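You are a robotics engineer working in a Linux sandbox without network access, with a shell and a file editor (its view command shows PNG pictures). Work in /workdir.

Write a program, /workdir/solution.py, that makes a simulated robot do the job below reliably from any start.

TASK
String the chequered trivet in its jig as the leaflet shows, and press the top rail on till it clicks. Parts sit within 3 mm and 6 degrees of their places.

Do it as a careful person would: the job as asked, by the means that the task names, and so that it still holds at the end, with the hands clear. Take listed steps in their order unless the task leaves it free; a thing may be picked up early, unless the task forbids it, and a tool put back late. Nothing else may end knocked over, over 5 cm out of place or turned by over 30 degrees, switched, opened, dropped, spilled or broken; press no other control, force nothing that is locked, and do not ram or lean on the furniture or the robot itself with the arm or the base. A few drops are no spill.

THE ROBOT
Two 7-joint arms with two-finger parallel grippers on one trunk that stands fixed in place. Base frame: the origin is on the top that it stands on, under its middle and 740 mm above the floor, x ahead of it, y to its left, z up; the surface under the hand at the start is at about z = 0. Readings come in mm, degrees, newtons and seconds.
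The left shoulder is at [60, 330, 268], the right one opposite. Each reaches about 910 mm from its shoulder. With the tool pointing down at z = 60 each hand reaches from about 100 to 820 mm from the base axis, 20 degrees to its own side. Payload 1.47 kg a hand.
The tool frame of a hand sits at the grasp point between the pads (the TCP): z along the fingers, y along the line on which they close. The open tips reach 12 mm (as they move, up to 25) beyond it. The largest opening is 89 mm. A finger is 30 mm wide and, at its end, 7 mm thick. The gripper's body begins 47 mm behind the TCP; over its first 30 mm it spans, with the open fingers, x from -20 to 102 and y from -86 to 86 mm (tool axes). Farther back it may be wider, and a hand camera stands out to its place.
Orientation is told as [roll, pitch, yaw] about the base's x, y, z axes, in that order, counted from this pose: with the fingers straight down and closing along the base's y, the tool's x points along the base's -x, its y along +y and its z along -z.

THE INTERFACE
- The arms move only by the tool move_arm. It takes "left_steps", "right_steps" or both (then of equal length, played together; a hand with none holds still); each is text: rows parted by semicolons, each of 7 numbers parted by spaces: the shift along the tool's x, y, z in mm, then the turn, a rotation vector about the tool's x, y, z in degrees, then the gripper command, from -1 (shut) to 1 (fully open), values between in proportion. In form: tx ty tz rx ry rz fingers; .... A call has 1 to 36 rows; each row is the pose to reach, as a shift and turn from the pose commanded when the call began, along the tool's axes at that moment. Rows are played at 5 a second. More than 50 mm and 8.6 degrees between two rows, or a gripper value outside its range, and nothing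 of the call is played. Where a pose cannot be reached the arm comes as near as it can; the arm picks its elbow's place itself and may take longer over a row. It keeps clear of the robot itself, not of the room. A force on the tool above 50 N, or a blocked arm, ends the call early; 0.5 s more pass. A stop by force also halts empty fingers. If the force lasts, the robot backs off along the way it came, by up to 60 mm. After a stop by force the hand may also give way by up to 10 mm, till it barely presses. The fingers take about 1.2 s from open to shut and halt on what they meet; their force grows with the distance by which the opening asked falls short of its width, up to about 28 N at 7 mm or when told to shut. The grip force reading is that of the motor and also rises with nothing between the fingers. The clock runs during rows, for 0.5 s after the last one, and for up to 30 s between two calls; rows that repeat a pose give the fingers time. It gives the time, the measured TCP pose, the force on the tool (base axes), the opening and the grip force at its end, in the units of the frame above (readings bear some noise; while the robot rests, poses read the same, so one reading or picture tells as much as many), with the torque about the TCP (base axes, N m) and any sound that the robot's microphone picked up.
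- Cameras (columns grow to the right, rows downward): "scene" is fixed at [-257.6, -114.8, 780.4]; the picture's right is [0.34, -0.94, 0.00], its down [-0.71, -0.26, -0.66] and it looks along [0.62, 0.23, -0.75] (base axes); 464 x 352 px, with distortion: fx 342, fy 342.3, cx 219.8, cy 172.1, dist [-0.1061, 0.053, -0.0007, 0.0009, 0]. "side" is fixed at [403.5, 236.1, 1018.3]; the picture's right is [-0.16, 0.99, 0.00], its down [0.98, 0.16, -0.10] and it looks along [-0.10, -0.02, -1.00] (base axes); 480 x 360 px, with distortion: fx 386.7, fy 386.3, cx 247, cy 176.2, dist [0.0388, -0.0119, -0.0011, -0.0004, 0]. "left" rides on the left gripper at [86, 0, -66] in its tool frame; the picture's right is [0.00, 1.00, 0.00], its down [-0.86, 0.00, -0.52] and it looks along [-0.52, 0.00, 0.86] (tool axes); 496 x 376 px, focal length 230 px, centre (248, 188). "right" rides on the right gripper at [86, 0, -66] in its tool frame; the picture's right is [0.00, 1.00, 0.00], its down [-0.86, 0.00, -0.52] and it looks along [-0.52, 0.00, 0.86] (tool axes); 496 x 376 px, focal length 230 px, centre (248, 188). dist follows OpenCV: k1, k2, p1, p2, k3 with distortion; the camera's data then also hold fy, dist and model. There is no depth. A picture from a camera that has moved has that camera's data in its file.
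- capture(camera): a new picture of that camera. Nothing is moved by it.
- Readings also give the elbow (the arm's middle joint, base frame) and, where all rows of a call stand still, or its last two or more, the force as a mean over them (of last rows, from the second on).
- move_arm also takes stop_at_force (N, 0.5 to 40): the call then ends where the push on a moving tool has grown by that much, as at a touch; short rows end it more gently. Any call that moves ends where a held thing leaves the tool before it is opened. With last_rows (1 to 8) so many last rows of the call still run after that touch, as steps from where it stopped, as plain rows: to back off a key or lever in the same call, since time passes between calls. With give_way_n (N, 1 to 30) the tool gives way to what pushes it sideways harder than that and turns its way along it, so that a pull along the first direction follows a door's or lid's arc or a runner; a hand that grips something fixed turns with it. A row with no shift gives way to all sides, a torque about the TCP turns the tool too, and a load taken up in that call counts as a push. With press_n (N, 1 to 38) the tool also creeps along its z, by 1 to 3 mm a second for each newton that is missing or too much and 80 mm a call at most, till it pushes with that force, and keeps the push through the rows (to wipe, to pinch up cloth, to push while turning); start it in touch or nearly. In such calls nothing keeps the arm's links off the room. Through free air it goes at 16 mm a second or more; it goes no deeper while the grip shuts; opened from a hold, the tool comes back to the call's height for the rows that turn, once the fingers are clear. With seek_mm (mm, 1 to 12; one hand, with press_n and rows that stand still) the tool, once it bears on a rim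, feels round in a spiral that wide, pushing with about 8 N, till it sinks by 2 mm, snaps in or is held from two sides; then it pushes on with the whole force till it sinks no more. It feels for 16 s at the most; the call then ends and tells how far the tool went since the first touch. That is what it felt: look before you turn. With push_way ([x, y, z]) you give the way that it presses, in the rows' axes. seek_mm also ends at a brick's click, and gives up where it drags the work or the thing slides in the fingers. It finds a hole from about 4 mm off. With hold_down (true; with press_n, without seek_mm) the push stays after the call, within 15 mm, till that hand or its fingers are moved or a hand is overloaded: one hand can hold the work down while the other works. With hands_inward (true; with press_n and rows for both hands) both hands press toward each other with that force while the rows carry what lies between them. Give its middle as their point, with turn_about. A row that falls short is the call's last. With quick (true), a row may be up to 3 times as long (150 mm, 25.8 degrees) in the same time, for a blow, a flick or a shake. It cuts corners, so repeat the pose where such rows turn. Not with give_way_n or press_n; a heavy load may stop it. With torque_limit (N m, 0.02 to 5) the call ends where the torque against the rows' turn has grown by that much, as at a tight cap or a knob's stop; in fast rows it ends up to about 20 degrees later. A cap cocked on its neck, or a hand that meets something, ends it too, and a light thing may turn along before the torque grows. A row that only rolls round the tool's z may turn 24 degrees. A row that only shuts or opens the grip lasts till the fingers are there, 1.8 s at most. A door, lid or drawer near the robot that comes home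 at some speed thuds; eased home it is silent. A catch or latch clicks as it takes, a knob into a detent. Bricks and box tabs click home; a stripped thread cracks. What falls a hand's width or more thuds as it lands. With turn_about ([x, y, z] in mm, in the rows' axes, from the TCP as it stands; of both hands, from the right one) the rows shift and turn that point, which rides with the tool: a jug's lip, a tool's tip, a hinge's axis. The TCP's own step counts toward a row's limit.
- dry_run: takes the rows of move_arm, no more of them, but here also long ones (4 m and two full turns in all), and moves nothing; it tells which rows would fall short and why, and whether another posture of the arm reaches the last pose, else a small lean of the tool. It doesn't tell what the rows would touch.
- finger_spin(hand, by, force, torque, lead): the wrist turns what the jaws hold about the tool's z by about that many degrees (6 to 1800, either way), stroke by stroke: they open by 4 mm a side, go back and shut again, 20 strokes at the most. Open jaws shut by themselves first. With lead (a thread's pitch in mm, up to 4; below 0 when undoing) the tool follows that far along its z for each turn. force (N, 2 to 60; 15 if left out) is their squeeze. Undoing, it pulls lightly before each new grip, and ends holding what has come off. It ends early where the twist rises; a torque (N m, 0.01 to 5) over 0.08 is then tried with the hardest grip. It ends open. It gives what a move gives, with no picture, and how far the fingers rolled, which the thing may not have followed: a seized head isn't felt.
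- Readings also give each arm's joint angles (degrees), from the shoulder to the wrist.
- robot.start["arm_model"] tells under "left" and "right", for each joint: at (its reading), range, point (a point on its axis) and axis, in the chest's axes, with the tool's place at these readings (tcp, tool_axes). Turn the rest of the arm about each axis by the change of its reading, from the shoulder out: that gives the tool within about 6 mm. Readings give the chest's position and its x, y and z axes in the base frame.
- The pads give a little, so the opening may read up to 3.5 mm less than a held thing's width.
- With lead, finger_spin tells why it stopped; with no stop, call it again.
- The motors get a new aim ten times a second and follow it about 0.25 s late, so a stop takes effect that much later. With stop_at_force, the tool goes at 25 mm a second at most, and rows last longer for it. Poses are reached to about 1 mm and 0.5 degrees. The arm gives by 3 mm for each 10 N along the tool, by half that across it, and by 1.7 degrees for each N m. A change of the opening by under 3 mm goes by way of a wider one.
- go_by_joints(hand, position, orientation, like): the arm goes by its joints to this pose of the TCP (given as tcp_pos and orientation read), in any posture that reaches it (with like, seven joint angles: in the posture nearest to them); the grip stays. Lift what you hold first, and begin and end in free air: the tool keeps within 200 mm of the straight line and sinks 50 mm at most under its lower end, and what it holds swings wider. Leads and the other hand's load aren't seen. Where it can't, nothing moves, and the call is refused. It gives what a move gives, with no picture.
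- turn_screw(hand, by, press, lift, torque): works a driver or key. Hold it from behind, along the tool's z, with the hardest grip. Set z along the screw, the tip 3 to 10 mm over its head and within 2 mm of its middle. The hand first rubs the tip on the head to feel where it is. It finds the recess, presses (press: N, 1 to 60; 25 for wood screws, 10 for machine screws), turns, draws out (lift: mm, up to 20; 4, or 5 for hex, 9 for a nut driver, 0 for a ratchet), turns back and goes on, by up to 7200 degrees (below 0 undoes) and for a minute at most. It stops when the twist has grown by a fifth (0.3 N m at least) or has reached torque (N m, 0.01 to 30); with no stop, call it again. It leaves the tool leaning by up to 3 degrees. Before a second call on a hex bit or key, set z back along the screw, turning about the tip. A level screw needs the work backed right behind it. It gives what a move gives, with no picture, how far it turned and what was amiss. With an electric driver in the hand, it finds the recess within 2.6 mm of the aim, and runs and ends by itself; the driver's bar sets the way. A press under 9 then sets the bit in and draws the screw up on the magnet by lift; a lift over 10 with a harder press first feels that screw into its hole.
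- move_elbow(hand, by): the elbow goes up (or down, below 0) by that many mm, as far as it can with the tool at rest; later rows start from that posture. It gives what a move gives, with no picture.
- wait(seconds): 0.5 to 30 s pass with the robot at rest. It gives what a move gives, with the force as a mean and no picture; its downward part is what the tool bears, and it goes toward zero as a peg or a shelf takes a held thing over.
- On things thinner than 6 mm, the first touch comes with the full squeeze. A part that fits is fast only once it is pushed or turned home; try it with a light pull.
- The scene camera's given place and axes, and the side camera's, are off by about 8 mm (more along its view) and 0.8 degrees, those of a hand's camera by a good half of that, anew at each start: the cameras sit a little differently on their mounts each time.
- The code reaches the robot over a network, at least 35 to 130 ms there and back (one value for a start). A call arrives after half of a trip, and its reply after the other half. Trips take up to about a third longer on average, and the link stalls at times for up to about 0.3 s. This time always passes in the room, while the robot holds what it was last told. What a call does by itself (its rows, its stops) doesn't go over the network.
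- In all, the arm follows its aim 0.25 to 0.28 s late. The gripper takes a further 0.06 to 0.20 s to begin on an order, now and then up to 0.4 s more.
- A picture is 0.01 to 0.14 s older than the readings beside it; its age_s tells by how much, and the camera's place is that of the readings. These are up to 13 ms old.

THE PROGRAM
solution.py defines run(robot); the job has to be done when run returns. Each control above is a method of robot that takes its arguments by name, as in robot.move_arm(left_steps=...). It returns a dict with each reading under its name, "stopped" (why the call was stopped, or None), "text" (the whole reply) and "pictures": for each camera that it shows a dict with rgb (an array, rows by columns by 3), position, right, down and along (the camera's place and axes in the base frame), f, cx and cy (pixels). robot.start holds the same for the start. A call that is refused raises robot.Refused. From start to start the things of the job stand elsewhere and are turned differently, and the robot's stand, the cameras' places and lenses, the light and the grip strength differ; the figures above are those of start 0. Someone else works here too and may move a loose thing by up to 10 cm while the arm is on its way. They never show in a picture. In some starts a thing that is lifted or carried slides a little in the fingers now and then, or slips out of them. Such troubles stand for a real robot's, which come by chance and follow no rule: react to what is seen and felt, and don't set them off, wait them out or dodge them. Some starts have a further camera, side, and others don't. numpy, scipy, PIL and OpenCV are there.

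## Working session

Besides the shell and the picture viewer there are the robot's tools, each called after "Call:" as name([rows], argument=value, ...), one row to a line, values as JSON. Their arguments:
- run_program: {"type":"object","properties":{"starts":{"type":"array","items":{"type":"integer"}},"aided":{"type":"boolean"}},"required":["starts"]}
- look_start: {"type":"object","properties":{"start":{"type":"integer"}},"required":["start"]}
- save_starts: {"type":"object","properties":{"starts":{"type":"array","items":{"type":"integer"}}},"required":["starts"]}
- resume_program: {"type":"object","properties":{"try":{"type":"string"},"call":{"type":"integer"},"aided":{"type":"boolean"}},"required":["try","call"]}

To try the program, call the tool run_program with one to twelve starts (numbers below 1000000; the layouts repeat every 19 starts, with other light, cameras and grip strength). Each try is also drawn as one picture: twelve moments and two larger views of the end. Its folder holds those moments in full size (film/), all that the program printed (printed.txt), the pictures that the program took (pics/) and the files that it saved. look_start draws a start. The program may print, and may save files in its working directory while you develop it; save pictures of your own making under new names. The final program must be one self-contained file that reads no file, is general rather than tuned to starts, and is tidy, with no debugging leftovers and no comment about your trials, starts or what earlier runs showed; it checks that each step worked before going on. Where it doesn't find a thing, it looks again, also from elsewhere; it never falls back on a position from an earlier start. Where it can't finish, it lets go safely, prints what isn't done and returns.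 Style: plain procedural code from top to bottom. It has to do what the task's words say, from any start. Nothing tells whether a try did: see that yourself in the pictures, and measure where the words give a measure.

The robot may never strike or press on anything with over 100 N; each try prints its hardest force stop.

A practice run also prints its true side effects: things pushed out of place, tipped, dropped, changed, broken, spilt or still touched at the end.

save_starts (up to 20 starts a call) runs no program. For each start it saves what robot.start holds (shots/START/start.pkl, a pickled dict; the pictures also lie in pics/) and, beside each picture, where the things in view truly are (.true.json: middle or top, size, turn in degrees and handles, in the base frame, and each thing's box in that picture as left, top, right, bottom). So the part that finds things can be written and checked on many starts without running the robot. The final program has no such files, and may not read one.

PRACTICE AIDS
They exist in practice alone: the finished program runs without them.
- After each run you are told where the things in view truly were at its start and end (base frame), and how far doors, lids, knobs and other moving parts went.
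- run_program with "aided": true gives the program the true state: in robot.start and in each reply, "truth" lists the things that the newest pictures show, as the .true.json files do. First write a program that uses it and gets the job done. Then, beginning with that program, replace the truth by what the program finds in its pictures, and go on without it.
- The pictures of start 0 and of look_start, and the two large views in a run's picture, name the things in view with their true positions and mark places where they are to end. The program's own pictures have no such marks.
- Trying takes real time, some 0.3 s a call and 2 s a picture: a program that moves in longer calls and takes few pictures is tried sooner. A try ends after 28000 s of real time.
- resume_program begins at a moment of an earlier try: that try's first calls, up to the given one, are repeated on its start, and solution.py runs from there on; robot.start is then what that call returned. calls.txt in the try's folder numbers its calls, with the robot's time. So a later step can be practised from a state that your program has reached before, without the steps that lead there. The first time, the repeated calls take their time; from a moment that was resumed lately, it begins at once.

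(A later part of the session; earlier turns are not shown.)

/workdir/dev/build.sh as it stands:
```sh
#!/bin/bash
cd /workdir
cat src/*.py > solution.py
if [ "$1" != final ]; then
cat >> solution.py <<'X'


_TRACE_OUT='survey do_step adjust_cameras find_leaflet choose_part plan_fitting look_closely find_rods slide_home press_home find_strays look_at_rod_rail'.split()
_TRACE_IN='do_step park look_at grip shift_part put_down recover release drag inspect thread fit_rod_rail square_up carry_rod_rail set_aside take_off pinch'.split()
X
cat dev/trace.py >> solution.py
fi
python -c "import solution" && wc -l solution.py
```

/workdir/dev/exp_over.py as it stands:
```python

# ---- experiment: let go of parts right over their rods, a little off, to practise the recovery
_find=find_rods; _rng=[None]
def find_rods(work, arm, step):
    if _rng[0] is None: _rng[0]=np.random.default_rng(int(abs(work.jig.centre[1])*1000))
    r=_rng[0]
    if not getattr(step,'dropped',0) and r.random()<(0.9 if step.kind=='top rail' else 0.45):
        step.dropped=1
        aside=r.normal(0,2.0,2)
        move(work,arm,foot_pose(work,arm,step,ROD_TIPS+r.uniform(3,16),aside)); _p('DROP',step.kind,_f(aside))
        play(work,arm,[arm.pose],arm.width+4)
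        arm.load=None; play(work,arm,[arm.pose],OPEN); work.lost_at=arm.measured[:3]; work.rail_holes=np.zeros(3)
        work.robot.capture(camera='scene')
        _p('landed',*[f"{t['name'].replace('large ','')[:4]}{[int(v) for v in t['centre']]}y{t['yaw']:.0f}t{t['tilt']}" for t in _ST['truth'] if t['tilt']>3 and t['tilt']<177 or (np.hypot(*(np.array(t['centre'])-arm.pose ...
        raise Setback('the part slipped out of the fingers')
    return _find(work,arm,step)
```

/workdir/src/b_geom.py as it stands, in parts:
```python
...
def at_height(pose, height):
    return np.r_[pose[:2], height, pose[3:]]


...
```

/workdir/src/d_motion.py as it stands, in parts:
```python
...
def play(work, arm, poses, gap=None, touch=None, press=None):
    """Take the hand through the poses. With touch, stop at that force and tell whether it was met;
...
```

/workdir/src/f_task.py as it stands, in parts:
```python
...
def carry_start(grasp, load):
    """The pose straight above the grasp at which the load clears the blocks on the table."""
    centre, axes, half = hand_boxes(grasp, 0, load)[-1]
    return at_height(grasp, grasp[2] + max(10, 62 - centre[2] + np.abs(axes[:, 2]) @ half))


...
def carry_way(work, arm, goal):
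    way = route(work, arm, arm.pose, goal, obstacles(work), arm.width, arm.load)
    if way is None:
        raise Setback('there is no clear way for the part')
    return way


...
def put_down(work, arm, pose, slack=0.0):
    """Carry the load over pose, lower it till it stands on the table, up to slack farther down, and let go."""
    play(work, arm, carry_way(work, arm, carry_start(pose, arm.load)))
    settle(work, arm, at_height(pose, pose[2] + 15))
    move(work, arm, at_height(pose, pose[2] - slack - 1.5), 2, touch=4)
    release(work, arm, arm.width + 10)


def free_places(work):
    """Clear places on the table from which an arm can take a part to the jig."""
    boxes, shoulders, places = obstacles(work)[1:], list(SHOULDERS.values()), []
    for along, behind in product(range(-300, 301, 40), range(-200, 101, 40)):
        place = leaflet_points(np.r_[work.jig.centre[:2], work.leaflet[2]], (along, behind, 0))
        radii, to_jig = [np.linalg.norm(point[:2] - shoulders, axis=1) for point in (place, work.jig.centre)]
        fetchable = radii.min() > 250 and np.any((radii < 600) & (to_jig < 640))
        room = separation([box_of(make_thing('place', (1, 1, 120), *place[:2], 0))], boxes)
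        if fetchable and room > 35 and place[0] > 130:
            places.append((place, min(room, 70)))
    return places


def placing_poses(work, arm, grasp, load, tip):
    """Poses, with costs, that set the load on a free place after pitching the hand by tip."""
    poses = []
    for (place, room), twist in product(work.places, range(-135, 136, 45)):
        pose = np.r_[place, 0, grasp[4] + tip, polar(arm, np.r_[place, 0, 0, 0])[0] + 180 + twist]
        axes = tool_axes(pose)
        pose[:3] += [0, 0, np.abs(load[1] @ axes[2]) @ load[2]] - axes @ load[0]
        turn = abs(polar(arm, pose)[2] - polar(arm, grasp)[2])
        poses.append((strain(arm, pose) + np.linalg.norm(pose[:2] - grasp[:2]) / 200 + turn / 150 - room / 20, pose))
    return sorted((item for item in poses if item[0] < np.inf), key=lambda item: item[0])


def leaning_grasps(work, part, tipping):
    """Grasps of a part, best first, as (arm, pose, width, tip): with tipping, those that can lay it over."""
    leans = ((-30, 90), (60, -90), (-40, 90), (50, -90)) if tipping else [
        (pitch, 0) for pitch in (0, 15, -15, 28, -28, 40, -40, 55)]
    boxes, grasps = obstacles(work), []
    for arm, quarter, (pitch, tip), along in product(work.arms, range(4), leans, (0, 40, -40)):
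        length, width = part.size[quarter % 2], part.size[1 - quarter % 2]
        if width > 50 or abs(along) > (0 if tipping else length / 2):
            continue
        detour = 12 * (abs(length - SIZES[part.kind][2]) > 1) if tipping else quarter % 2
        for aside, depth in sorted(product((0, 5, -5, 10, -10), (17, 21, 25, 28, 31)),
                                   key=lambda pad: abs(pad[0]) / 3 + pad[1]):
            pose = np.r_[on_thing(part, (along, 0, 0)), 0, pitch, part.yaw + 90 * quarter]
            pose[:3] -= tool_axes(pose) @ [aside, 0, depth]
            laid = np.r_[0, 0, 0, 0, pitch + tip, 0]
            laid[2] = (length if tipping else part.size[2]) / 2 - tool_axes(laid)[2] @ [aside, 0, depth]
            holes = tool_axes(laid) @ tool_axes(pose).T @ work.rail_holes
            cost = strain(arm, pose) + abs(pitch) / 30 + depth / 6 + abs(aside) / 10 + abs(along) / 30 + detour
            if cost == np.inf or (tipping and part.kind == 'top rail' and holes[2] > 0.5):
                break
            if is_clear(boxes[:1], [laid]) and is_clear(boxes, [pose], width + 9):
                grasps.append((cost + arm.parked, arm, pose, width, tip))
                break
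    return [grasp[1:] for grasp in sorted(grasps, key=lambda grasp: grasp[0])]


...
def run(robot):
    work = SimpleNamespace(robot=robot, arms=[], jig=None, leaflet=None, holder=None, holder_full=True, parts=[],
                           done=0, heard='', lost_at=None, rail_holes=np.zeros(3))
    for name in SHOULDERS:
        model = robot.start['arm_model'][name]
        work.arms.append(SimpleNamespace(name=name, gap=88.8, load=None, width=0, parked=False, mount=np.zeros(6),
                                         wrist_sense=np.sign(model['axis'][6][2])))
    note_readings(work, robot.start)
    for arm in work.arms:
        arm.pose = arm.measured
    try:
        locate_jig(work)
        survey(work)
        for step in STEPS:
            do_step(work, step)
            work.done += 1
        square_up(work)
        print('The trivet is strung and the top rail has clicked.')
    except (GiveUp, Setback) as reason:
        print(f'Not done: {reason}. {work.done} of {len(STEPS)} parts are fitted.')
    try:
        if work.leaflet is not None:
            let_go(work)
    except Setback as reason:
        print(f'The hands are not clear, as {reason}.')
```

```bash
cd /workdir && for s in 209 215; do echo == $s; n=$(grep -n ">> recover" runs/031_start$s/out.txt | head -n -1 | cut -d: -f1); for k in $n; do sed -n "$((k-12)),$((k+3))p" runs/031_start$s/out.txt | grep -v capture | cut -c1-210; echo; done; done
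```

```text
== 209
422   #284 mv r 3 [359.7, 177.4, 175.6] [-0.3, 0.0, -134.4] F [0.2, 0.4, 0.1] gap 23.6 J [55, 26, 6, 92, -2, 63, 15]   
422 << do_step <dark 39.0 91.6> = None
422 truth
422 truth
422 >> do_step <top rail 0.0 111.0>
422 << choose_part top rail = <top rail [-2.9 129.9 9.7] y39 h19 m0.89 d1459 t0>
422 << plan_fitting <top rail [-2.9 129.9 9.7] y39 h19 m0.89 d1459 t0> <top rail 0.0 111.0> = None
422 >> look_at [-2.9 129.9 9.7] 250
422   #285 dry every row is in reach
424   #286 mv r 9 [189.1, 138.0, 174.4] [0.0, 11.1, -74.7] F [0.0, -0.2, -0.3] gap 23.6 J [54, 1, 19, 128, 9, 42, -39]   
425   #287 mv r 8 [164.9, 132.0, 174.9] [0.0, 12.7, -65.8] F [-0.4, 0.3, -0.6] gap 23.6 J [55, -2, 20, 131, 13, 42, -49]   
425 !! look_at Setback('the right hand did not get there: ')
425 >> recover
426   #288 mv r 1 [165.1, 132.1, 174.9] [0.0, 12.7, -65.8] F [-0.3, -0.3, -1.3] gap 31.7 J [55, -2, 20, 131, 13, 42, -49]   
426   #289 dry every row is in reach
427   #290 mv r 1 [165.1, 132.1, 174.9] [0.0, 12.7, -65.8] F [-0.4, 0.3, 1.3] gap 31.7 J [55, -2, 20, 131, 13, 42, -49]   

449   #304 mv l 11 [20.7, 146.2, 91.9] [0.0, 0.1, 38.4] F [-0.1, 0.0, 0.7] gap 21.4 J [94, -56, 12, 181, 12, 54, -48]   
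449 >> grip left <top rail [-1.4 128.6 9.7] y38 h19 m0.96 d297 t1> [22.2 147.2 30.7 0.0 0.0 38.4] 21.00 12.00
450   #305 mv l 1 [20.8, 146.1, 92.1] [0.0, 0.1, 38.4] F [0.1, -0.6, -0.1] gap 21.4 J [94, -56, 12, 181, 12, 54, -48]   
451   #306 mv l 1 [20.3, 146.0, 86.5] [0.0, 0.1, 38.4] F [0.1, 0.6, -0.4] gap 21.4 J [88, -56, 23, 181, 23, 55, -55]   
452   #307 mv l 1 [20.3, 146.0, 86.4] [0.0, 0.1, 38.5] F [0.4, -0.2, -0.8] gap 21.4 J [88, -56, 23, 181, 23, 55, -55]   
452   #308 mv l 1 [20.3, 146.0, 86.5] [0.0, 0.1, 38.4] F [-0.8, 0.2, -0.9] gap 21.4 J [88, -56, 23, 181, 23, 55, -55]   
453   #309 mv l 1 [20.3, 146.0, 86.5] [0.0, 0.1, 38.4] F [0.1, -0.8, 0.1] gap 21.4 J [88, -56, 23, 181, 23, 55, -55]   
454   #310 mv l 1 [20.3, 146.0, 86.5] [0.0, 0.1, 38.4] F [-0.5, 0.2, 0.1] gap 21.4 J [88, -56, 23, 181, 23, 55, -55]   
455   #312 mv l 11 [20.3, 146.0, 86.4] [0.0, 0.1, 38.4] F [-1.4, -0.2, -0.5] gap 21.4 J [88, -56, 23, 181, 23, 55, -55] 8  
455 !! grip Setback('the left hand did not get there: ')
455 !! shift_part Setback('the left hand did not get there: ')
455 >> recover
456   #313 mv l 1 [20.3, 146.0, 86.4] [0.0, 0.1, 38.4] F [0.0, 0.4, -0.9] gap 29.3 J [88, -56, 23, 181, 23, 55, -55]   
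456   #314 dry every row is in reach
458   #315 mv l 5 [20.6, 145.7, 175.7] [-0.1, 0.2, 38.5] F [-0.8, -0.6, 0.5] gap 29.3 J [83, -66, 17, 170, 16, 76, -56]   

== 215
440   #299 dry every row is in reach
440   #300 dry every row is in reach
440 << plan_fitting <dark [280.3 -257.0 9.7] y104 h19 m0.72 d1280 t0> <dark 39.0 91.6> = <plan right yaw 284 gap 24.0>
443   #301 mv r 9 [279.9, -255.9, 171.3] [0.1, 0.2, -75.7] F [1.1, 0.8, -0.6] gap 24.4 J [-118, 62, 141, 163, -35, 75, -54]   
443 << look_closely . <dark [280.3 -257.0 9.7] y104 h19 m0.72 d1280 t1> = <dark [280.7 -256.0 9.7] y103 h19 m0.92 d367 t1>
443 >> grip right <dark [280.7 -256.0 9.7] y103 h19 m0.92 d367 t1> [280.7 -256.0 28.0 0.0 0.0 283.2] 24.00 12
444   #303 mv r 1 [280.6, -255.7, 172.8] [0.0, 0.1, -76.8] F [0.0, -0.6, -0.5] gap 24.4 J [-118, 61, 141, 162, -35, 75, -53]   
446   #304 mv r 4 [279.8, -256.0, 75.4] [-0.2, 0.0, -76.8] F [-0.2, -0.3, 0.2] gap 24.4 J [-98, 85, 106, 168, -73, 89, -33]   
448   #306 mv r 10 [280.0, -256.6, 65.7] [0.0, 0.1, -76.8] F [-0.3, -0.2, 0.0] gap 24.4 J [-96, 94, 102, 168, -79, 96, -31] 8  
448 !! grip Setback('the right hand did not get there: ')
448 >> recover
449   #307 mv r 1 [279.9, -256.6, 65.7] [0.0, 0.1, -76.8] F [-0.6, 0.8, 0.5] gap 32.7 J [-96, 94, 102, 168, -79, 96, -31]   
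449   #308 dry every row is in reach
451   #309 mv r 6 [279.3, -256.3, 176.0] [0.1, 0.1, -76.8] F [0.0, 1.0, -0.1] gap 32.7 J [-88, 91, 128, 158, -54, 104, -29]   
```

```bash
cd /workdir && awk '$1>=395 && $1<=475' runs/031_start215/out.txt | grep -E "mv r|elbow|>>" | sed 's/ F \[[^]]*\]//' | cut -c1-150
```

```text
396   #264 mv r 9 [468.5, -59.8, 178.3] [-0.3, 0.2, -35.6] gap 24.1 J [-114, -8, 146, 117, 6, 57, -115]   
396 >> grip right <dark [469.9 -61.1 9.7] y145 h19 m0.87 d449 t1> [469.9 -61.1 28.0 0.0 0.0 324.7] 24.00 12
397   #266 mv r 1 [468.1, -60.1, 177.0] [-0.2, 0.2, -35.1] gap 24.1 J [-114, -8, 146, 117, 6, 56, -116]   
398   #267 mv r 4 [468.3, -60.5, 78.0] [0.1, 0.1, -35.3] gap 24.1 J [-116, -19, 149, 123, 15, 42, -122]   
399   #268 mv r 1 [468.9, -59.8, 75.9] [0.1, 0.1, -35.3] gap 24.1 J [-116, -19, 149, 123, 15, 41, -122]   
400   #269 mv r 1 [469.8, -59.8, 74.9] [0.1, 0.1, -35.3] gap 24.1 J [-117, -19, 149, 123, 15, 41, -122]   
401   #270 mv r 1 [469.8, -59.8, 74.9] [-0.3, -0.1, -35.3] gap 24.1 J [-116, -20, 149, 122, 15, 42, -122]   
402   #271 mv r 1 [469.8, -60.9, 74.7] [-0.3, -0.1, -35.3] gap 24.1 J [-116, -20, 149, 123, 15, 42, -122]   
404   #273 mv r 10 [469.7, -61.1, 27.2] [0.1, 0.1, -35.2] gap 24.1 J [-118, -26, 152, 123, 21, 35, -127] 8  
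406   #274 mv r 1 [469.9, -61.0, 27.4] [0.1, 0.1, -35.2] gap 12.5 J [-118, -26, 152, 123, 21, 35, -127]   
407   #275 mv r 5 [469.9, -60.8, 90.0] [0.1, 0.1, -35.2] gap 12.5 J [-115, -18, 148, 122, 14, 43, -121]   
410   #276 mv r 10 [330.3, 1.8, 166.3] [0.1, 0.0, -89.8] gap 12.5 J [-93, 4, 145, 132, -3, 52, -37]   
410 >> thread right <dark -39.0 91.6>
410   #277 mv r 1 [330.5, 1.7, 161.3] [0.1, 0.0, -89.8] gap 12.5 J [-93, 4, 144, 132, -3, 51, -37]   
413   #278 mv r 9 [329.5, 1.7, 143.5] [0.1, 0.0, -89.8] gap 12.5 J [-92, 2, 144, 134, -2, 48, -38] 5  
415   #279 mv r 6 [329.9, 2.0, 118.0] [0.1, 0.0, -89.7] gap 12.5 J [-91, -2, 142, 135, 1, 44, -40] 7 TOUCH 
415 >> release right
416   #280 mv r 1 [328.9, 1.9, 117.9] [0.1, 0.0, -89.7] gap 24.5 J [-91, -2, 142, 135, 1, 44, -40]   
417   #281 mv r 3 [330.5, 1.2, 175.3] [0.1, 0.1, -89.8] gap 24.5 J [-89, 6, 141, 131, -4, 53, -36]   
417 >> do_step <dark 39.0 72.2>
420   #284 mv r 5 [336.9, -169.3, 173.9] [0.1, 0.0, -81.2] gap 24.5 J [-107, 34, 139, 150, -25, 60, -48]   
420 >> grip right <dark [339.5 -168.9 9.7] y97 h19 m0.90 d396 t1> [339.5 -168.9 28.0 0.0 0.0 277.4] 24.00 12
422   #286 mv r 1 [338.0, -168.0, 174.5] [0.0, 0.0, -82.5] gap 24.5 J [-107, 34, 139, 150, -25, 60, -47]   
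423   #287 mv r 4 [339.9, -170.6, 73.8] [-0.1, 0.0, -82.5] gap 24.5 J [-101, 17, 127, 157, -24, 36, -50]   
424   #288 mv r 1 [340.0, -168.3, 75.2] [0.1, 0.0, -82.5] gap 24.5 J [-101, 18, 127, 157, -24, 36, -50]   
427   #290 mv r 10 [339.3, -168.3, 27.6] [0.0, 0.0, -82.5] gap 24.5 J [-88, 3, 116, 159, -7, 22, -62] 8  
428   #291 mv r 1 [339.3, -168.3, 27.6] [0.0, 0.0, -82.5] gap 12.3 J [-88, 3, 116, 159, -7, 22, -62]   
430   #292 mv r 5 [339.5, -169.6, 89.0] [0.0, 0.0, -82.5] gap 12.3 J [-102, 21, 128, 156, -26, 40, -48]   
432   #293 mv r 8 [328.5, 82.3, 166.5] [0.3, 0.0, -89.7] gap 12.3 J [-85, -10, 141, 118, 8, 54, -39]   
432 >> thread right <dark 39.0 72.2>
433   #294 mv r 1 [328.8, 80.9, 162.0] [0.3, 0.1, -89.6] gap 12.3 J [-86, -10, 141, 118, 8, 54, -39]   
435   #295 mv r 9 [329.8, 80.5, 144.6] [0.3, 0.1, -89.6] gap 12.3 J [-86, -12, 141, 120, 10, 51, -41] 5  
438   #296 mv r 10 [329.8, 81.0, 99.3] [0.3, 0.1, -89.6] gap 12.3 J [-88, -17, 144, 122, 14, 45, -44] 7 TOUCH 
438 >> release right
439   #297 mv r 1 [329.9, 80.8, 99.0] [-0.2, 0.1, -89.6] gap 24.4 J [-88, -18, 144, 122, 15, 45, -44]   
440   #298 mv r 4 [330.6, 79.9, 175.5] [-0.2, 0.2, -89.6] gap 24.4 J [-84, -10, 139, 117, 8, 56, -40]   
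440 >> do_step <dark 39.0 91.6>
443   #301 mv r 9 [279.9, -255.9, 171.3] [0.1, 0.2, -75.7] gap 24.4 J [-118, 62, 141, 163, -35, 75, -54]   
443 >> grip right <dark [280.7 -256.0 9.7] y103 h19 m0.92 d367 t1> [280.7 -256.0 28.0 0.0 0.0 283.2] 24.00 12
444   #303 mv r 1 [280.6, -255.7, 172.8] [0.0, 0.1, -76.8] gap 24.4 J [-118, 61, 141, 162, -35, 75, -53]   
446   #304 mv r 4 [279.8, -256.0, 75.4] [-0.2, 0.0, -76.8] gap 24.4 J [-98, 85, 106, 168, -73, 89, -33]   
448   #306 mv r 10 [280.0, -256.6, 65.7] [0.0, 0.1, -76.8] gap 24.4 J [-96, 94, 102, 168, -79, 96, -31] 8  
448 >> recover
449   #307 mv r 1 [279.9, -256.6, 65.7] [0.0, 0.1, -76.8] gap 32.7 J [-96, 94, 102, 168, -79, 96, -31]   
451   #309 mv r 6 [279.3, -256.3, 176.0] [0.1, 0.1, -76.8] gap 32.7 J [-88, 91, 128, 158, -54, 104, -29]   
452   #310 elbow r [-109.8, -411.3, 498.4] J [-155, 49, 174, 164, -5, 65, -80] 
452 >> inspect [280.7 -256.0 9.7] 300 (<jig [330.0 40.3 7.0] y90 h14 m0.00 d0 t0>)
452 >> look_at [280.7 -256.0 0.0] 300
454   #312 mv r 3 [301.0, -313.8, 207.7] [0.0, 20.3, -71.7] gap 24.4 J [-147, 51, 141, 154, -10, 74, -98]   
455   #313 elbow r [-91.0, -370.9, 522.3] J [-171, 41, 161, 154, 6, 74, -115] 
455 >> look_at [280.5 -255.2 9.7] 250
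456   #316 mv r 1 [300.5, -312.1, 174.2] [-0.1, 20.0, -71.2] gap 24.4 J [-166, 40, 156, 158, 3, 67, -114]   
458   #320 mv r 3 [280.8, -255.3, 172.7] [0.2, -0.1, -76.5] gap 24.4 J [-154, 49, 173, 165, -6, 64, -79]   
458 >> grip right <dark [280.3 -254.8 9.7] y104 h19 m0.91 d378 t3> [280.3 -254.8 28.0 0.0 0.0 283.5] 24.00 12
459   #322 mv r 1 [281.3, -254.5, 174.2] [0.2, 0.0, -76.8] gap 24.4 J [-152, 49, 171, 164, -8, 64, -78]   
460   #323 mv r 4 [280.1, -254.2, 74.0] [0.0, 0.0, -76.8] gap 24.4 J [-135, 37, 146, 174, -30, 42, -64]   
463   #325 mv r 10 [280.8, -255.2, 27.9] [0.0, 0.0, -76.5] gap 24.4 J [-135, 21, 143, 175, -31, 25, -65] 8  
464   #326 mv r 1 [280.8, -255.2, 27.9] [0.0, 0.0, -76.5] gap 12.6 J [-135, 21, 143, 175, -31, 25, -65]   
466   #327 mv r 5 [281.2, -254.6, 90.6] [-0.1, 0.0, -76.5] gap 12.6 J [-136, 41, 148, 172, -28, 47, -65]   
469   #328 mv r 11 [327.9, 80.7, 165.7] [0.2, -0.2, -89.8] gap 12.6 J [-91, -9, 147, 118, 6, 54, -38]   
469 >> thread right <dark 39.0 91.6>
470   #329 mv r 1 [329.0, 79.7, 161.6] [0.2, -0.1, -89.7] gap 12.6 J [-91, -10, 147, 119, 6, 54, -38]   
472   #330 mv r 9 [329.8, 78.7, 143.9] [0.2, -0.2, -89.8] gap 12.6 J [-91, -11, 146, 120, 8, 51, -39] 5  
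474   #331 mv r 6 [330.3, 79.4, 118.5] [0.2, -0.1, -89.7] gap 12.6 J [-94, -14, 150, 121, 9, 47, -40] 7 TOUCH 
474 >> release right
475   #332 mv r 1 [330.3, 79.3, 118.4] [0.2, -0.2, -89.7] gap 24.4 J [-94, -14, 150, 121, 9, 47, -40]   
```

```bash
cd /workdir && python - <<'E'
p='src/f_task.py'; s=open(p).read()
s=s.replace('''        if width > 50 or abs(along) > (0 if tipping else length / 2):
            continue
''','''        if width > 50 or abs(along) > (0 if tipping else length / 2) or (tipping and length == part.size.min()):
            continue
''')
s=s.replace('''    """Grasps of a part, best first, as (arm, pose, width, tip): with tipping, those that can lay it over."""''',
'''    """Grasps of a part, best first, as (arm, pose, width, tip): with tipping, those that stand it on another side."""''')
s=s.replace('''    """Clear places on the table from which an arm can take a part to the jig."""''',
'''    """Clear places on the table from which an arm can take a part to the jig, with their merits: room and novelty."""''')
s=s.replace('''            places.append((place, min(room, 70)))
''','''            uses = sum(np.linalg.norm(place - used) < 60 for used in work.used_places)
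            places.append((place, min(room, 70) / 20 - uses))
''')
s=s.replace("for (place, room), twist in product(work.places","for (place, merit), twist in product(work.places")
s=s.replace("+ turn / 150 - room / 20, pose))","+ turn / 150 - merit, pose))")
s=s.replace('''    play(work, arm, carry_way(work, arm, carry_start(pose, arm.load)))
    settle''','''    work.used_places.append(at_height(pose, 0)[:3])
    play(work, arm, carry_way(work, arm, carry_start(pose, arm.load)))
    settle''')
s=s.replace("done=0, heard='', lost_at=None, rail_holes=np.zeros(3))","done=0, heard='', lost_at=None, used_places=[], rail_holes=np.zeros(3))")
open(p,'w').write(s)
E
awk 'length>120' src/*.py; cat dev/exp_slip.py; grep -n "size" src/c_vision.py | head -30
```

```text
# ---- experiment: let go of the part now and then on the way, to practise the recovery
_carry=carry_way; _rng=[None]; _drops=[0]
def carry_way(work, arm, goal):
    if _rng[0] is None: _rng[0]=np.random.default_rng(int(abs(work.jig.centre[1])*1000))
    r=_rng[0]; step=STEPS[work.done]
    fitting=goal[2]>140 and np.linalg.norm((goal-np.r_[work.jig.centre,0,0,0])[:2])<70
    p={'rod rail':_P_ROD,'top rail':0.8}.get(step.kind,0.3)
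    if fitting and getattr(step,'dropped',0)<1 and r.random()<p:
        step.dropped=1
        way=route(work, arm, arm.pose, goal, obstacles(work), arm.width, arm.load)
        n=len(way) if r.random()<0.4 else r.integers(1,len(way)+1)
        play(work,arm,way[:n]); _p('DROP',step.kind,n,len(way))
        play(work,arm,[arm.pose],arm.width+6)
        arm.load=None; play(work,arm,[arm.pose]*2,0); work.lost_at=arm.measured[:3]; work.rail_holes=np.zeros(3)
        work.robot.capture(camera='scene')
        _p('landed',*[f"{t['name'].replace('large ','')[:4]}{[int(v) for v in t['centre']]}y{t['yaw']:.0f}t{t['tilt']}" for t in _ST['truth'] if t['tilt']>3 and t['tilt']<177 or (np.hypot(*(np.array(t['centre'])-arm.pose[:3])[:2])<60 and t['centre'][2]<40)])
        raise Setback('the part slipped out of the fingers')
    return _carry(work,arm,goal)
_P_ROD=0
86:    size, cell = SIZES[kind], 4.0
88:    pixels = project(view, np.stack([x, y, np.full_like(x, 0.7 * size[2])], -1))
93:        beyond = (np.abs(offsets @ turn_z(yaw)[:2, :2]) - np.array(size[:2]) / 2).max(-1)
100:            best = (float(score[at]), make_thing(kind, size, x[at], y[at], yaw))
111:    pixels = project(view, on_thing(thing, shape * (thing.size - trim)))
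122:    start = project(view, on_thing(thing, points * (thing.size - trim)))
146:            miss = ((seen - project(view, on_thing(thing, points * (thing.size - trim)))) * normals).sum(1)
150:    wrong_size = np.sum(np.maximum(np.abs(trim - BEVEL) - 1.5, 0) ** 2)
151:    thing.match = float(np.exp(-0.5 * (left / 0.7) ** 2).sum() / count * np.exp(-wrong_size / 8))
226:    for thing.yaw in range(0, 180, 10 if thing.size[0] < 60 else 4):
227:        pixels = project(view, on_thing(thing, UNIT_BOX * (thing.size - BEVEL)))
242:    length, width, height = part.size
256:        for size in permutations(SIZES[kind]):
257:            if size[0] > size[1] and (kind == 'dark' or area > 500):
258:                thing = make_thing(kind, size, *measure_blob(view, blob, size[2] / 2)[0][:2], 0)
264:            if thing.kind == 'dark' and thing.size[1] < 15 and np.linalg.norm(thing.centre - view.origin) < 320:
```

```bash
cd /workdir && dev/build.sh && cat dev/exp_over.py >> solution.py
```

```text
1507 solution.py
```

Call:
run_program(starts=[40,41,42,43,44,45,46,47], aided=true)

```text
start 40: the program ran to its end; ended at 929 s after 680 calls; force stops 0; side effects: none; picture: runs/032_start40/film.png
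truly, at the start (base frame, mm): rod rail middle [431.0, 191.0, 72.0], turned -88.0 degrees; large pale block middle [445.0, -56.0, 19.0], turned 54.0 degrees; large dark block middle [455.0, -168.0, 10.0], turned 132.0 degrees; large pale block middle [109.0, 180.0, 19.0], turned -101.0 degrees; large dark block middle [441.0, -111.0, 10.0], turned -105.0 degrees; large pale block middle [364.0, 106.0, 19.0], turned -63.0 degrees; large dark block middle [487.0, -251.0, 10.0], turned 50.0 degrees; large pale block middle [433.0, 307.0, 19.0], turned 108.0 degrees; large dark block middle [177.0, -92.0, 10.0], turned -89.0 degrees; large pale block middle [332.0, 174.0, 19.0], turned 156.0 degrees; large dark block middle [334.0, -215.0, 10.0], turned -68.0 degrees; large pale block middle [427.0, 85.0, 19.0], turned -15.0 degrees; large dark block middle [234.0, -267.0, 10.0], turned 86.0 degrees; top rail middle [411.0, -327.0, 10.0], turned -93.0 degrees; trivet leaflet middle [608.0, 2.0, 133.0], turned -92.0 degrees; rail holder middle [431.0, 191.0, 13.0], turned -88.0 degrees
truly, at the end (base frame, mm): rod rail middle [330.0, -10.0, 68.0], turned 90.0 degrees; large pale block middle [330.0, -39.0, 52.0], turned 90.0 degrees; large dark block middle [330.0, 30.0, 100.0], turned 90.0 degrees; large pale block middle [331.0, -1.0, 91.0], turned 90.0 degrees; large dark block middle [331.0, -10.0, 43.0], turned -89.0 degrees; large pale block middle [331.0, -20.0, 91.0], turned 89.0 degrees; large dark block middle [331.0, 28.0, 81.0], turned -90.0 degrees; large pale block middle [331.0, 38.0, 52.0], turned 90.0 degrees; large dark block middle [331.0, -10.0, 62.0], turned -90.0 degrees; large pale block middle [331.0, 19.0, 52.0], turned -90.0 degrees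; large dark block middle [330.0, -49.0, 100.0], turned -90.0 degrees; large pale block middle [330.0, -59.0, 52.0], turned -90.0 degrees; large dark block middle [330.0, -49.0, 81.0], turned 90.0 degrees; top rail middle [330.0, -10.0, 120.0], turned -90.0 degrees; axle middle [460.0, -785.0, 69.0], turned -90.0 degrees; axle middle [460.0, -830.0, 69.0], turned -90.0 degrees
Trying again, as the part slipped out of the fingers.
Trying again, as the part slipped out of the fingers.
Trying again, as the right hand did not get there: .
Trying again, as the part slipped out of the fingers.
Trying again, as the part slipped out of the fingers.
Trying again, as the part slipped out of the fingers.
Trying again, as the part slipped out of the fingers.
Trying again, as the part slipped out of the fingers.
The trivet is strung and the top rail has clicked.

start 41: the program ran to its end; ended at 940 s after 650 calls; force stops 0; side effects: none; picture: runs/032_start41/film.png
truly, at the start (base frame, mm): rod rail middle [398.0, 356.0, 72.0], turned -103.0 degrees; large pale block middle [206.0, 160.0, 19.0], turned -18.0 degrees; large dark block middle [199.0, -64.0, 10.0], turned 70.0 degrees; large pale block middle [268.0, 235.0, 19.0], turned -8.0 degrees; large dark block middle [444.0, 174.0, 10.0], turned 66.0 degrees; large pale block middle [414.0, 229.0, 19.0], turned -24.0 degrees; large dark block middle [242.0, 75.0, 10.0], turned -66.0 degrees; large pale block middle [343.0, 201.0, 19.0], turned -102.0 degrees; large dark block middle [135.0, 15.0, 10.0], turned 2.0 degrees; large pale block middle [423.0, 19.0, 19.0], turned 168.0 degrees; large dark block middle [208.0, -301.0, 10.0], turned -99.0 degrees; large pale block middle [398.0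, 107.0, 19.0], turned 55.0 degrees; large dark block middle [466.0, 72.0, 10.0], turned 129.0 degrees; top rail middle [375.0, -250.0, 10.0], turned 8.0 degrees; trivet leaflet middle [620.0, 86.0, 133.0], turned -89.0 degrees; rail holder middle [398.0, 356.0, 13.0], turned -103.0 degrees
truly, at the end (base frame, mm): rod rail middle [330.0, 90.0, 68.0], turned -90.0 degrees; large pale block middle [331.0, 139.0, 52.0], turned 90.0 degrees; large dark block middle [329.0, 52.0, 100.0], turned 90.0 degrees; large pale block middle [331.0, 120.0, 52.0], turned -89.0 degrees; large dark block middle [331.0, 130.0, 81.0], turned -90.0 degrees; large pale block middle [330.0, 81.0, 91.0], turned -90.0 degrees; large dark block middle [330.0, 91.0, 43.0], turned -91.0 degrees; large pale block middle [331.0, 100.0, 91.0], turned 90.0 degrees; large dark block middle [329.0, 52.0, 81.0], turned -90.0 degrees; large pale block middle [329.0, 62.0, 52.0], turned 90.0 degrees; large dark block middle [331.0, 129.0, 100.0], turned -90.0 degrees; large pale block middle [329.0, 42.0, 52.0], turned -90.0 degrees; large dark block middle [330.0, 91.0, 62.0], turned 90.0 degrees; top rail middle [330.0, 90.0, 120.0], turned 90.0 degrees; axle middle [460.0, -685.0, 69.0], turned -90.0 degrees; axle middle [460.0, -730.0, 69.0], turned -90.0 degrees
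Trying again, as the rod rail has slid in the fingers.
Trying again, as the part slipped out of the fingers.
Trying again, as the part slipped out of the fingers.
Trying again, as the part slipped out of the fingers.
Trying again, as the part slipped out of the fingers.
Trying again, as the part slipped out of the fingers.
Trying again, as the part slipped out of the fingers.
Trying again, as the part slipped out of the fingers.
The trivet is strung and the top rail has clicked.

start 42: the program ran to its end; ended at 782 s after 636 calls; force stops 0; side effects: none; picture: runs/032_start42/film.png
truly, at the start (base frame, mm): rod rail middle [329.0, 171.0, 72.0], turned -112.0 degrees; large pale block middle [119.0, -76.0, 19.0], turned -114.0 degrees; large dark block middle [379.0, -259.0, 10.0], turned -65.0 degrees; large pale block middle [394.0, -74.0, 19.0], turned -38.0 degrees; large dark block middle [215.0, -97.0, 10.0], turned -153.0 degrees; large pale block middle [215.0, 75.0, 19.0], turned -162.0 degrees; large dark block middle [318.0, -244.0, 10.0], turned -175.0 degrees; large pale block middle [242.0, 150.0, 19.0], turned -103.0 degrees; large dark block middle [486.0, -323.0, 10.0], turned -42.0 degrees; large pale block middle [355.0, -71.0, 19.0], turned -164.0 degrees; large dark block middle [362.0, -342.0, 10.0], turned -84.0 degrees; large pale block middle [276.0, 313.0, 19.0], turned 67.0 degrees; large dark block middle [405.0, 9.0, 10.0], turned -17.0 degrees; top rail middle [328.0, -443.0, 10.0], turned -79.0 degrees; trivet leaflet middle [572.0, -22.0, 133.0], turned -91.0 degrees; rail holder middle [329.0, 171.0, 13.0], turned -112.0 degrees
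truly, at the end (base frame, mm): rod rail middle [280.0, -60.0, 68.0], turned -90.0 degrees; large pale block middle [280.0, -10.0, 52.0], turned -89.0 degrees; large dark block middle [279.0, -99.0, 100.0], turned 90.0 degrees; large pale block middle [279.0, -89.0, 52.0], turned 90.0 degrees; large dark block middle [280.0, -60.0, 43.0], turned -91.0 degrees; large pale block middle [280.0, -50.0, 91.0], turned 90.0 degrees; large dark block middle [280.0, -99.0, 81.0], turned -90.0 degrees; large pale block middle [279.0, -30.0, 52.0], turned -90.0 degrees; large dark block middle [280.0, -20.0, 81.0], turned 90.0 degrees; large pale block middle [279.0, -108.0, 52.0], turned -90.0 degrees; large dark block middle [452.0, 54.0, 10.0], turned -18.0 degrees; large pale block middle [280.0, -69.0, 91.0], turned 90.0 degrees; large dark block middle [280.0, -60.0, 62.0], turned -90.0 degrees; top rail middle [328.0, -443.0, 10.0], turned -79.0 degrees; ribbed roller middle [300.0, -845.0, 25.0], turned -90.0 degrees; ribbed roller middle [225.0, -845.0, 25.0], turned -90.0 degrees
Trying again, as the part slipped out of the fingers.
Trying again, as the part slipped out of the fingers.
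Trying again, as the part is stuck on the rod tips.
Trying again, as the part slipped out of the fingers.
Trying again, as the part slipped out of the fingers.
Trying again, as the part slipped out of the fingers.
Trying again, as the part slipped out of the fingers.
Trying again, as the part slipped out of the fingers.
Trying again, as the part slipped out of the fingers.
Trying again, as the right hand did not get there: .
Not done: there is no place to set the part down. 11 of 14 parts are fitted.

start 43: the program ran to its end; ended at 806 s after 575 calls; force stops 0; side effects: none; picture: runs/032_start43/film.png
truly, at the start (base frame, mm): rod rail middle [452.0, 157.0, 72.0], turned -87.0 degrees; large pale block middle [366.0, 131.0, 19.0], turned 32.0 degrees; large dark block middle [441.0, -361.0, 10.0], turned 6.0 degrees; large pale block middle [314.0, 216.0, 19.0], turned -16.0 degrees; large dark block middle [401.0, -43.0, 10.0], turned 73.0 degrees; large pale block middle [480.0, -45.0, 19.0], turned -73.0 degrees; large dark block middle [419.0, -125.0, 10.0], turned -12.0 degrees; large pale block middle [211.0, -173.0, 19.0], turned 79.0 degrees; large dark block middle [270.0, -288.0, 10.0], turned 5.0 degrees; large pale block middle [467.0, -2.0, 19.0], turned -50.0 degrees; large dark block middle [147.0, -144.0, 10.0], turned -173.0 degrees; large pale block middle [334.0, 289.0, 19.0], turned -157.0 degrees; large dark block middle [212.0, -51.0, 10.0], turned -179.0 degrees; top rail middle [388.0, -317.0, 10.0], turned -176.0 degrees; rail holder middle [452.0, 157.0, 13.0], turned -87.0 degrees; trivet leaflet middle [622.0, -39.0, 133.0], turned -90.0 degrees
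truly, at the end (base frame, mm): rod rail middle [330.0, -60.0, 68.0], turned -90.0 degrees; large pale block middle [330.0, -30.0, 52.0], turned 89.0 degrees; large dark block middle [330.0, -21.0, 81.0], turned 90.0 degrees; large pale block middle [329.0, -69.0, 91.0], turned -90.0 degrees; large dark block middle [330.0, -59.0, 43.0], turned 91.0 degrees; large pale block middle [331.0, -10.0, 52.0], turned -90.0 degrees; large dark block middle [330.0, -59.0, 62.0], turned -91.0 degrees; large pale block middle [330.0, -88.0, 52.0], turned 90.0 degrees; large dark block middle [330.0, -98.0, 81.0], turned 90.0 degrees; large pale block middle [330.0, -108.0, 52.0], turned -90.0 degrees; large dark block middle [330.0, -21.0, 100.0], turned -90.0 degrees; large pale block middle [329.0, -50.0, 91.0], turned 90.0 degrees; large dark block middle [330.0, -98.0, 100.0], turned 90.0 degrees; top rail middle [330.0, -60.0, 120.0], turned -89.0 degrees; axle middle [460.0, -835.0, 69.0], turned -90.0 degrees; ribbed roller middle [350.0, -845.0, 25.0], turned -90.0 degrees
Trying again, as the part slipped out of the fingers.
Trying again, as the part slipped out of the fingers.
Trying again, as the block sits turned on its rod.
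Trying again, as the part slipped out of the fingers.
Trying again, as the part slipped out of the fingers.
Trying again, as the part slipped out of the fingers.
Trying again, as the part slipped out of the fingers.
Trying again, as the part slipped out of the fingers.
Trying again, as the part slipped out of the fingers.
The trivet is strung and the top rail has clicked.

start 44: the program ran to its end; ended at 937 s after 678 calls; force stops 0; side effects: none; picture: runs/032_start44/film.png
truly, at the start (base frame, mm): rod rail middle [386.0, 269.0, 72.0], turned -108.0 degrees; large pale block middle [474.0, 395.0, 19.0], turned -38.0 degrees; large dark block middle [416.0, 71.0, 10.0], turned -39.0 degrees; large pale block middle [248.0, 278.0, 19.0], turned 101.0 degrees; large dark block middle [463.0, 13.0, 10.0], turned 8.0 degrees; large pale block middle [241.0, 172.0, 19.0], turned -145.0 degrees; large dark block middle [280.0, -256.0, 10.0], turned 103.0 degrees; large pale block middle [199.0, 20.0, 19.0], turned 12.0 degrees; large dark block middle [248.0, 67.0, 10.0], turned -131.0 degrees; large pale block middle [208.0, 339.0, 19.0], turned -37.0 degrees; large dark block middle [339.0, -169.0, 10.0], turned 97.0 degrees; large pale block middle [427.0, 395.0, 19.0], turned -138.0 degrees; large dark block middle [470.0, -62.0, 10.0], turned 144.0 degrees; top rail middle [146.0, -190.0, 10.0], turned 8.0 degrees; trivet leaflet middle [607.0, 49.0, 133.0], turned -89.0 degrees; rail holder middle [386.0, 269.0, 13.0], turned -108.0 degrees
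truly, at the end (base frame, mm): rod rail middle [330.0, 40.0, 68.0], turned 90.0 degrees; large pale block middle [330.0, 31.0, 91.0], turned -90.0 degrees; large dark block middle [330.0, 40.0, 62.0], turned -90.0 degrees; large pale block middle [330.0, 11.0, 52.0], turned -89.0 degrees; large dark block middle [330.0, 2.0, 81.0], turned 89.0 degrees; large pale block middle [330.0, 50.0, 91.0], turned 90.0 degrees; large dark block middle [330.0, 79.0, 100.0], turned 90.0 degrees; large pale block middle [329.0, -9.0, 52.0], turned 90.0 degrees; large dark block middle [330.0, 40.0, 43.0], turned 90.0 degrees; large pale block middle [330.0, 89.0, 52.0], turned -90.0 degrees; large dark block middle [330.0, 79.0, 81.0], turned 90.0 degrees; large pale block middle [329.0, 69.0, 52.0], turned 90.0 degrees; large dark block middle [330.0, 2.0, 100.0], turned 89.0 degrees; top rail middle [330.0, 40.0, 120.0], turned -90.0 degrees; axle middle [460.0, -735.0, 69.0], turned -90.0 degrees; axle middle [460.0, -780.0, 69.0], turned -90.0 degrees
Trying again, as the part slipped out of the fingers.
Trying again, as the part slipped out of the fingers.
Trying again, as the part slipped out of the fingers.
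Trying again, as the part slipped out of the fingers.
Trying again, as the part slipped out of the fingers.
Trying again, as the right hand did not get there: .
Trying again, as the part slipped out of the fingers.
Trying again, as the part slipped out of the fingers.
Trying again, as the part slipped out of the fingers.
The trivet is strung and the top rail has clicked.

start 45: the program ran to its end; ended at 804 s after 560 calls; force stops 0; side effects: none; picture: runs/032_start45/film.png
truly, at the start (base frame, mm): rod rail middle [400.0, 210.0, 72.0], turned -90.0 degrees; large pale block middle [222.0, 166.0, 19.0], turned 177.0 degrees; large dark block middle [182.0, -289.0, 10.0], turned -40.0 degrees; large pale block middle [202.0, -20.0, 19.0], turned -97.0 degrees; large dark block middle [274.0, -285.0, 10.0], turned 81.0 degrees; large pale block middle [344.0, 279.0, 19.0], turned 88.0 degrees; large dark block middle [211.0, -196.0, 10.0], turned 10.0 degrees; large pale block middle [392.0, 32.0, 19.0], turned 85.0 degrees; large dark block middle [191.0, 95.0, 10.0], turned -156.0 degrees; large pale block middle [362.0, 82.0, 19.0], turned 154.0 degrees; large dark block middle [307.0, 165.0, 10.0], turned -173.0 degrees; large pale block middle [105.0, 199.0, 19.0], turned 72.0 degrees; large dark block middle [44.0, -179.0, 10.0], turned 72.0 degrees; top rail middle [338.0, -365.0, 10.0], turned -175.0 degrees; trivet leaflet middle [545.0, 57.0, 133.0], turned -88.0 degrees; rail holder middle [400.0, 210.0, 13.0], turned -90.0 degrees
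truly, at the end (base frame, mm): rod rail middle [280.0, -10.0, 68.0], turned 90.0 degrees; large pale block middle [280.0, 38.0, 52.0], turned -90.0 degrees; large dark block middle [280.0, 29.0, 81.0], turned -90.0 degrees; large pale block middle [280.0, -1.0, 91.0], turned -91.0 degrees; large dark block middle [279.0, -50.0, 100.0], turned 90.0 degrees; large pale block middle [280.0, 19.0, 52.0], turned 90.0 degrees; large dark block middle [280.0, -11.0, 62.0], turned -90.0 degrees; large pale block middle [279.0, -40.0, 52.0], turned 90.0 degrees; large dark block middle [279.0, -49.0, 81.0], turned -90.0 degrees; large pale block middle [279.0, -59.0, 52.0], turned 90.0 degrees; large dark block middle [280.0, -10.0, 43.0], turned 90.0 degrees; large pale block middle [280.0, -20.0, 91.0], turned 90.0 degrees; large dark block middle [280.0, 29.0, 100.0], turned 90.0 degrees; top rail middle [280.0, -10.0, 120.0], turned -90.0 degrees; axle middle [410.0, -785.0, 69.0], turned -90.0 degrees; axle middle [410.0, -830.0, 69.0], turned -90.0 degrees
Trying again, as the part slipped out of the fingers.
Trying again, as the part slipped out of the fingers.
Trying again, as the part slipped out of the fingers.
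Trying again, as the part is stuck on the rod tips.
Trying again, as the part slipped out of the fingers.
Trying again, as the part slipped out of the fingers.
The trivet is strung and the top rail has clicked.

start 46: the program ran to its end; ended at 819 s after 585 calls; force stops 0; side effects: none; picture: runs/032_start46/film.png
truly, at the start (base frame, mm): rod rail middle [412.0, 165.0, 72.0], turned -89.0 degrees; large pale block middle [337.0, 132.0, 19.0], turned -34.0 degrees; large dark block middle [412.0, -174.0, 10.0], turned 116.0 degrees; large pale block middle [73.0, 148.0, 19.0], turned -67.0 degrees; large dark block middle [377.0, -324.0, 10.0], turned -17.0 degrees; large pale block middle [199.0, 169.0, 19.0], turned 107.0 degrees; large dark block middle [383.0, -51.0, 10.0], turned 64.0 degrees; large pale block middle [144.0, 91.0, 19.0], turned 88.0 degrees; large dark block middle [138.0, -1.0, 10.0], turned 121.0 degrees; large pale block middle [81.0, 201.0, 19.0], turned 61.0 degrees; large dark block middle [191.0, 44.0, 10.0], turned -60.0 degrees; large pale block middle [182.0, 264.0, 19.0], turned 78.0 degrees; large dark block middle [358.0, -180.0, 10.0], turned -55.0 degrees; top rail middle [162.0, -259.0, 10.0], turned 119.0 degrees; trivet leaflet middle [564.0, -42.0, 133.0], turned -90.0 degrees; rail holder middle [412.0, 165.0, 13.0], turned -89.0 degrees
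truly, at the end (base frame, mm): rod rail middle [280.0, -10.0, 68.0], turned -90.0 degrees; large pale block middle [279.0, -1.0, 91.0], turned 90.0 degrees; large dark block middle [281.0, -50.0, 100.0], turned 90.0 degrees; large pale block middle [279.0, 38.0, 52.0], turned -90.0 degrees; large dark block middle [280.0, 29.0, 100.0], turned 91.0 degrees; large pale block middle [281.0, -39.0, 52.0], turned 90.0 degrees; large dark block middle [281.0, -10.0, 62.0], turned 90.0 degrees; large pale block middle [281.0, -58.0, 52.0], turned 90.0 degrees; large dark block middle [281.0, -49.0, 81.0], turned 90.0 degrees; large pale block middle [281.0, -20.0, 91.0], turned 90.0 degrees; large dark block middle [280.0, -10.0, 43.0], turned -91.0 degrees; large pale block middle [280.0, 19.0, 52.0], turned 90.0 degrees; large dark block middle [280.0, 28.0, 81.0], turned -89.0 degrees; top rail middle [280.0, -10.0, 120.0], turned 90.0 degrees; axle middle [410.0, -785.0, 69.0], turned -90.0 degrees; axle middle [410.0, -830.0, 69.0], turned -90.0 degrees
Trying again, as the part slipped out of the fingers.
Trying again, as the part slipped out of the fingers.
Trying again, as the part slipped out of the fingers.
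Trying again, as the part is no longer where it was seen.
The trivet is strung and the top rail has clicked.

start 47: the program ran to its end; ended at 961 s after 665 calls; force stops 0; side effects: none; picture: runs/032_start47/film.png
truly, at the start (base frame, mm): rod rail middle [333.0, 140.0, 72.0], turned -106.0 degrees; large pale block middle [57.0, 60.0, 19.0], turned -58.0 degrees; large dark block middle [428.0, -123.0, 10.0], turned 12.0 degrees; large pale block middle [176.0, 58.0, 19.0], turned -14.0 degrees; large dark block middle [170.0, -267.0, 10.0], turned 172.0 degrees; large pale block middle [149.0, -34.0, 19.0], turned -19.0 degrees; large dark block middle [407.0, -25.0, 10.0], turned 101.0 degrees; large pale block middle [217.0, 210.0, 19.0], turned -66.0 degrees; large dark block middle [154.0, -189.0, 10.0], turned 164.0 degrees; large pale block middle [180.0, 18.0, 19.0], turned -59.0 degrees; large dark block middle [218.0, -378.0, 10.0], turned 49.0 degrees; large pale block middle [254.0, 145.0, 19.0], turned -72.0 degrees; large dark block middle [315.0, -434.0, 10.0], turned -145.0 degrees; top rail middle [373.0, -229.0, 10.0], turned 103.0 degrees; trivet leaflet middle [569.0, -60.0, 133.0], turned -90.0 degrees; rail holder middle [333.0, 140.0, 13.0], turned -106.0 degrees
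truly, at the end (base frame, mm): rod rail middle [280.0, -60.0, 68.0], turned -90.0 degrees; large pale block middle [281.0, -50.0, 91.0], turned -90.0 degrees; large dark block middle [280.0, -20.0, 100.0], turned 89.0 degrees; large pale block middle [280.0, -10.0, 52.0], turned -90.0 degrees; large dark block middle [281.0, -99.0, 81.0], turned -90.0 degrees; large pale block middle [281.0, -89.0, 52.0], turned 91.0 degrees; large dark block middle [280.0, -59.0, 43.0], turned 91.0 degrees; large pale block middle [281.0, -70.0, 91.0], turned -90.0 degrees; large dark block middle [281.0, -60.0, 62.0], turned -90.0 degrees; large pale block middle [281.0, -108.0, 52.0], turned -90.0 degrees; large dark block middle [281.0, -99.0, 100.0], turned 90.0 degrees; large pale block middle [280.0, -30.0, 52.0], turned -89.0 degrees; large dark block middle [280.0, -20.0, 81.0], turned -91.0 degrees; top rail middle [280.0, -60.0, 120.0], turned 90.0 degrees; axle middle [410.0, -835.0, 69.0], turned -90.0 degrees; axle middle [410.0, -880.0, 69.0], turned -90.0 degrees
Trying again, as the part slipped out of the fingers.
Trying again, as the part slipped out of the fingers.
Trying again, as the block sits turned on its rod.
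Trying again, as the part slipped out of the fingers.
Trying again, as the part slipped out of the fingers.
Trying again, as the part slipped out of the fingers.
Trying again, as the part slipped out of the fingers.
Trying again, as the part slipped out of the fingers.
Trying again, as the part slipped out of the fingers.
The trivet is strung and the top rail has clicked.
```

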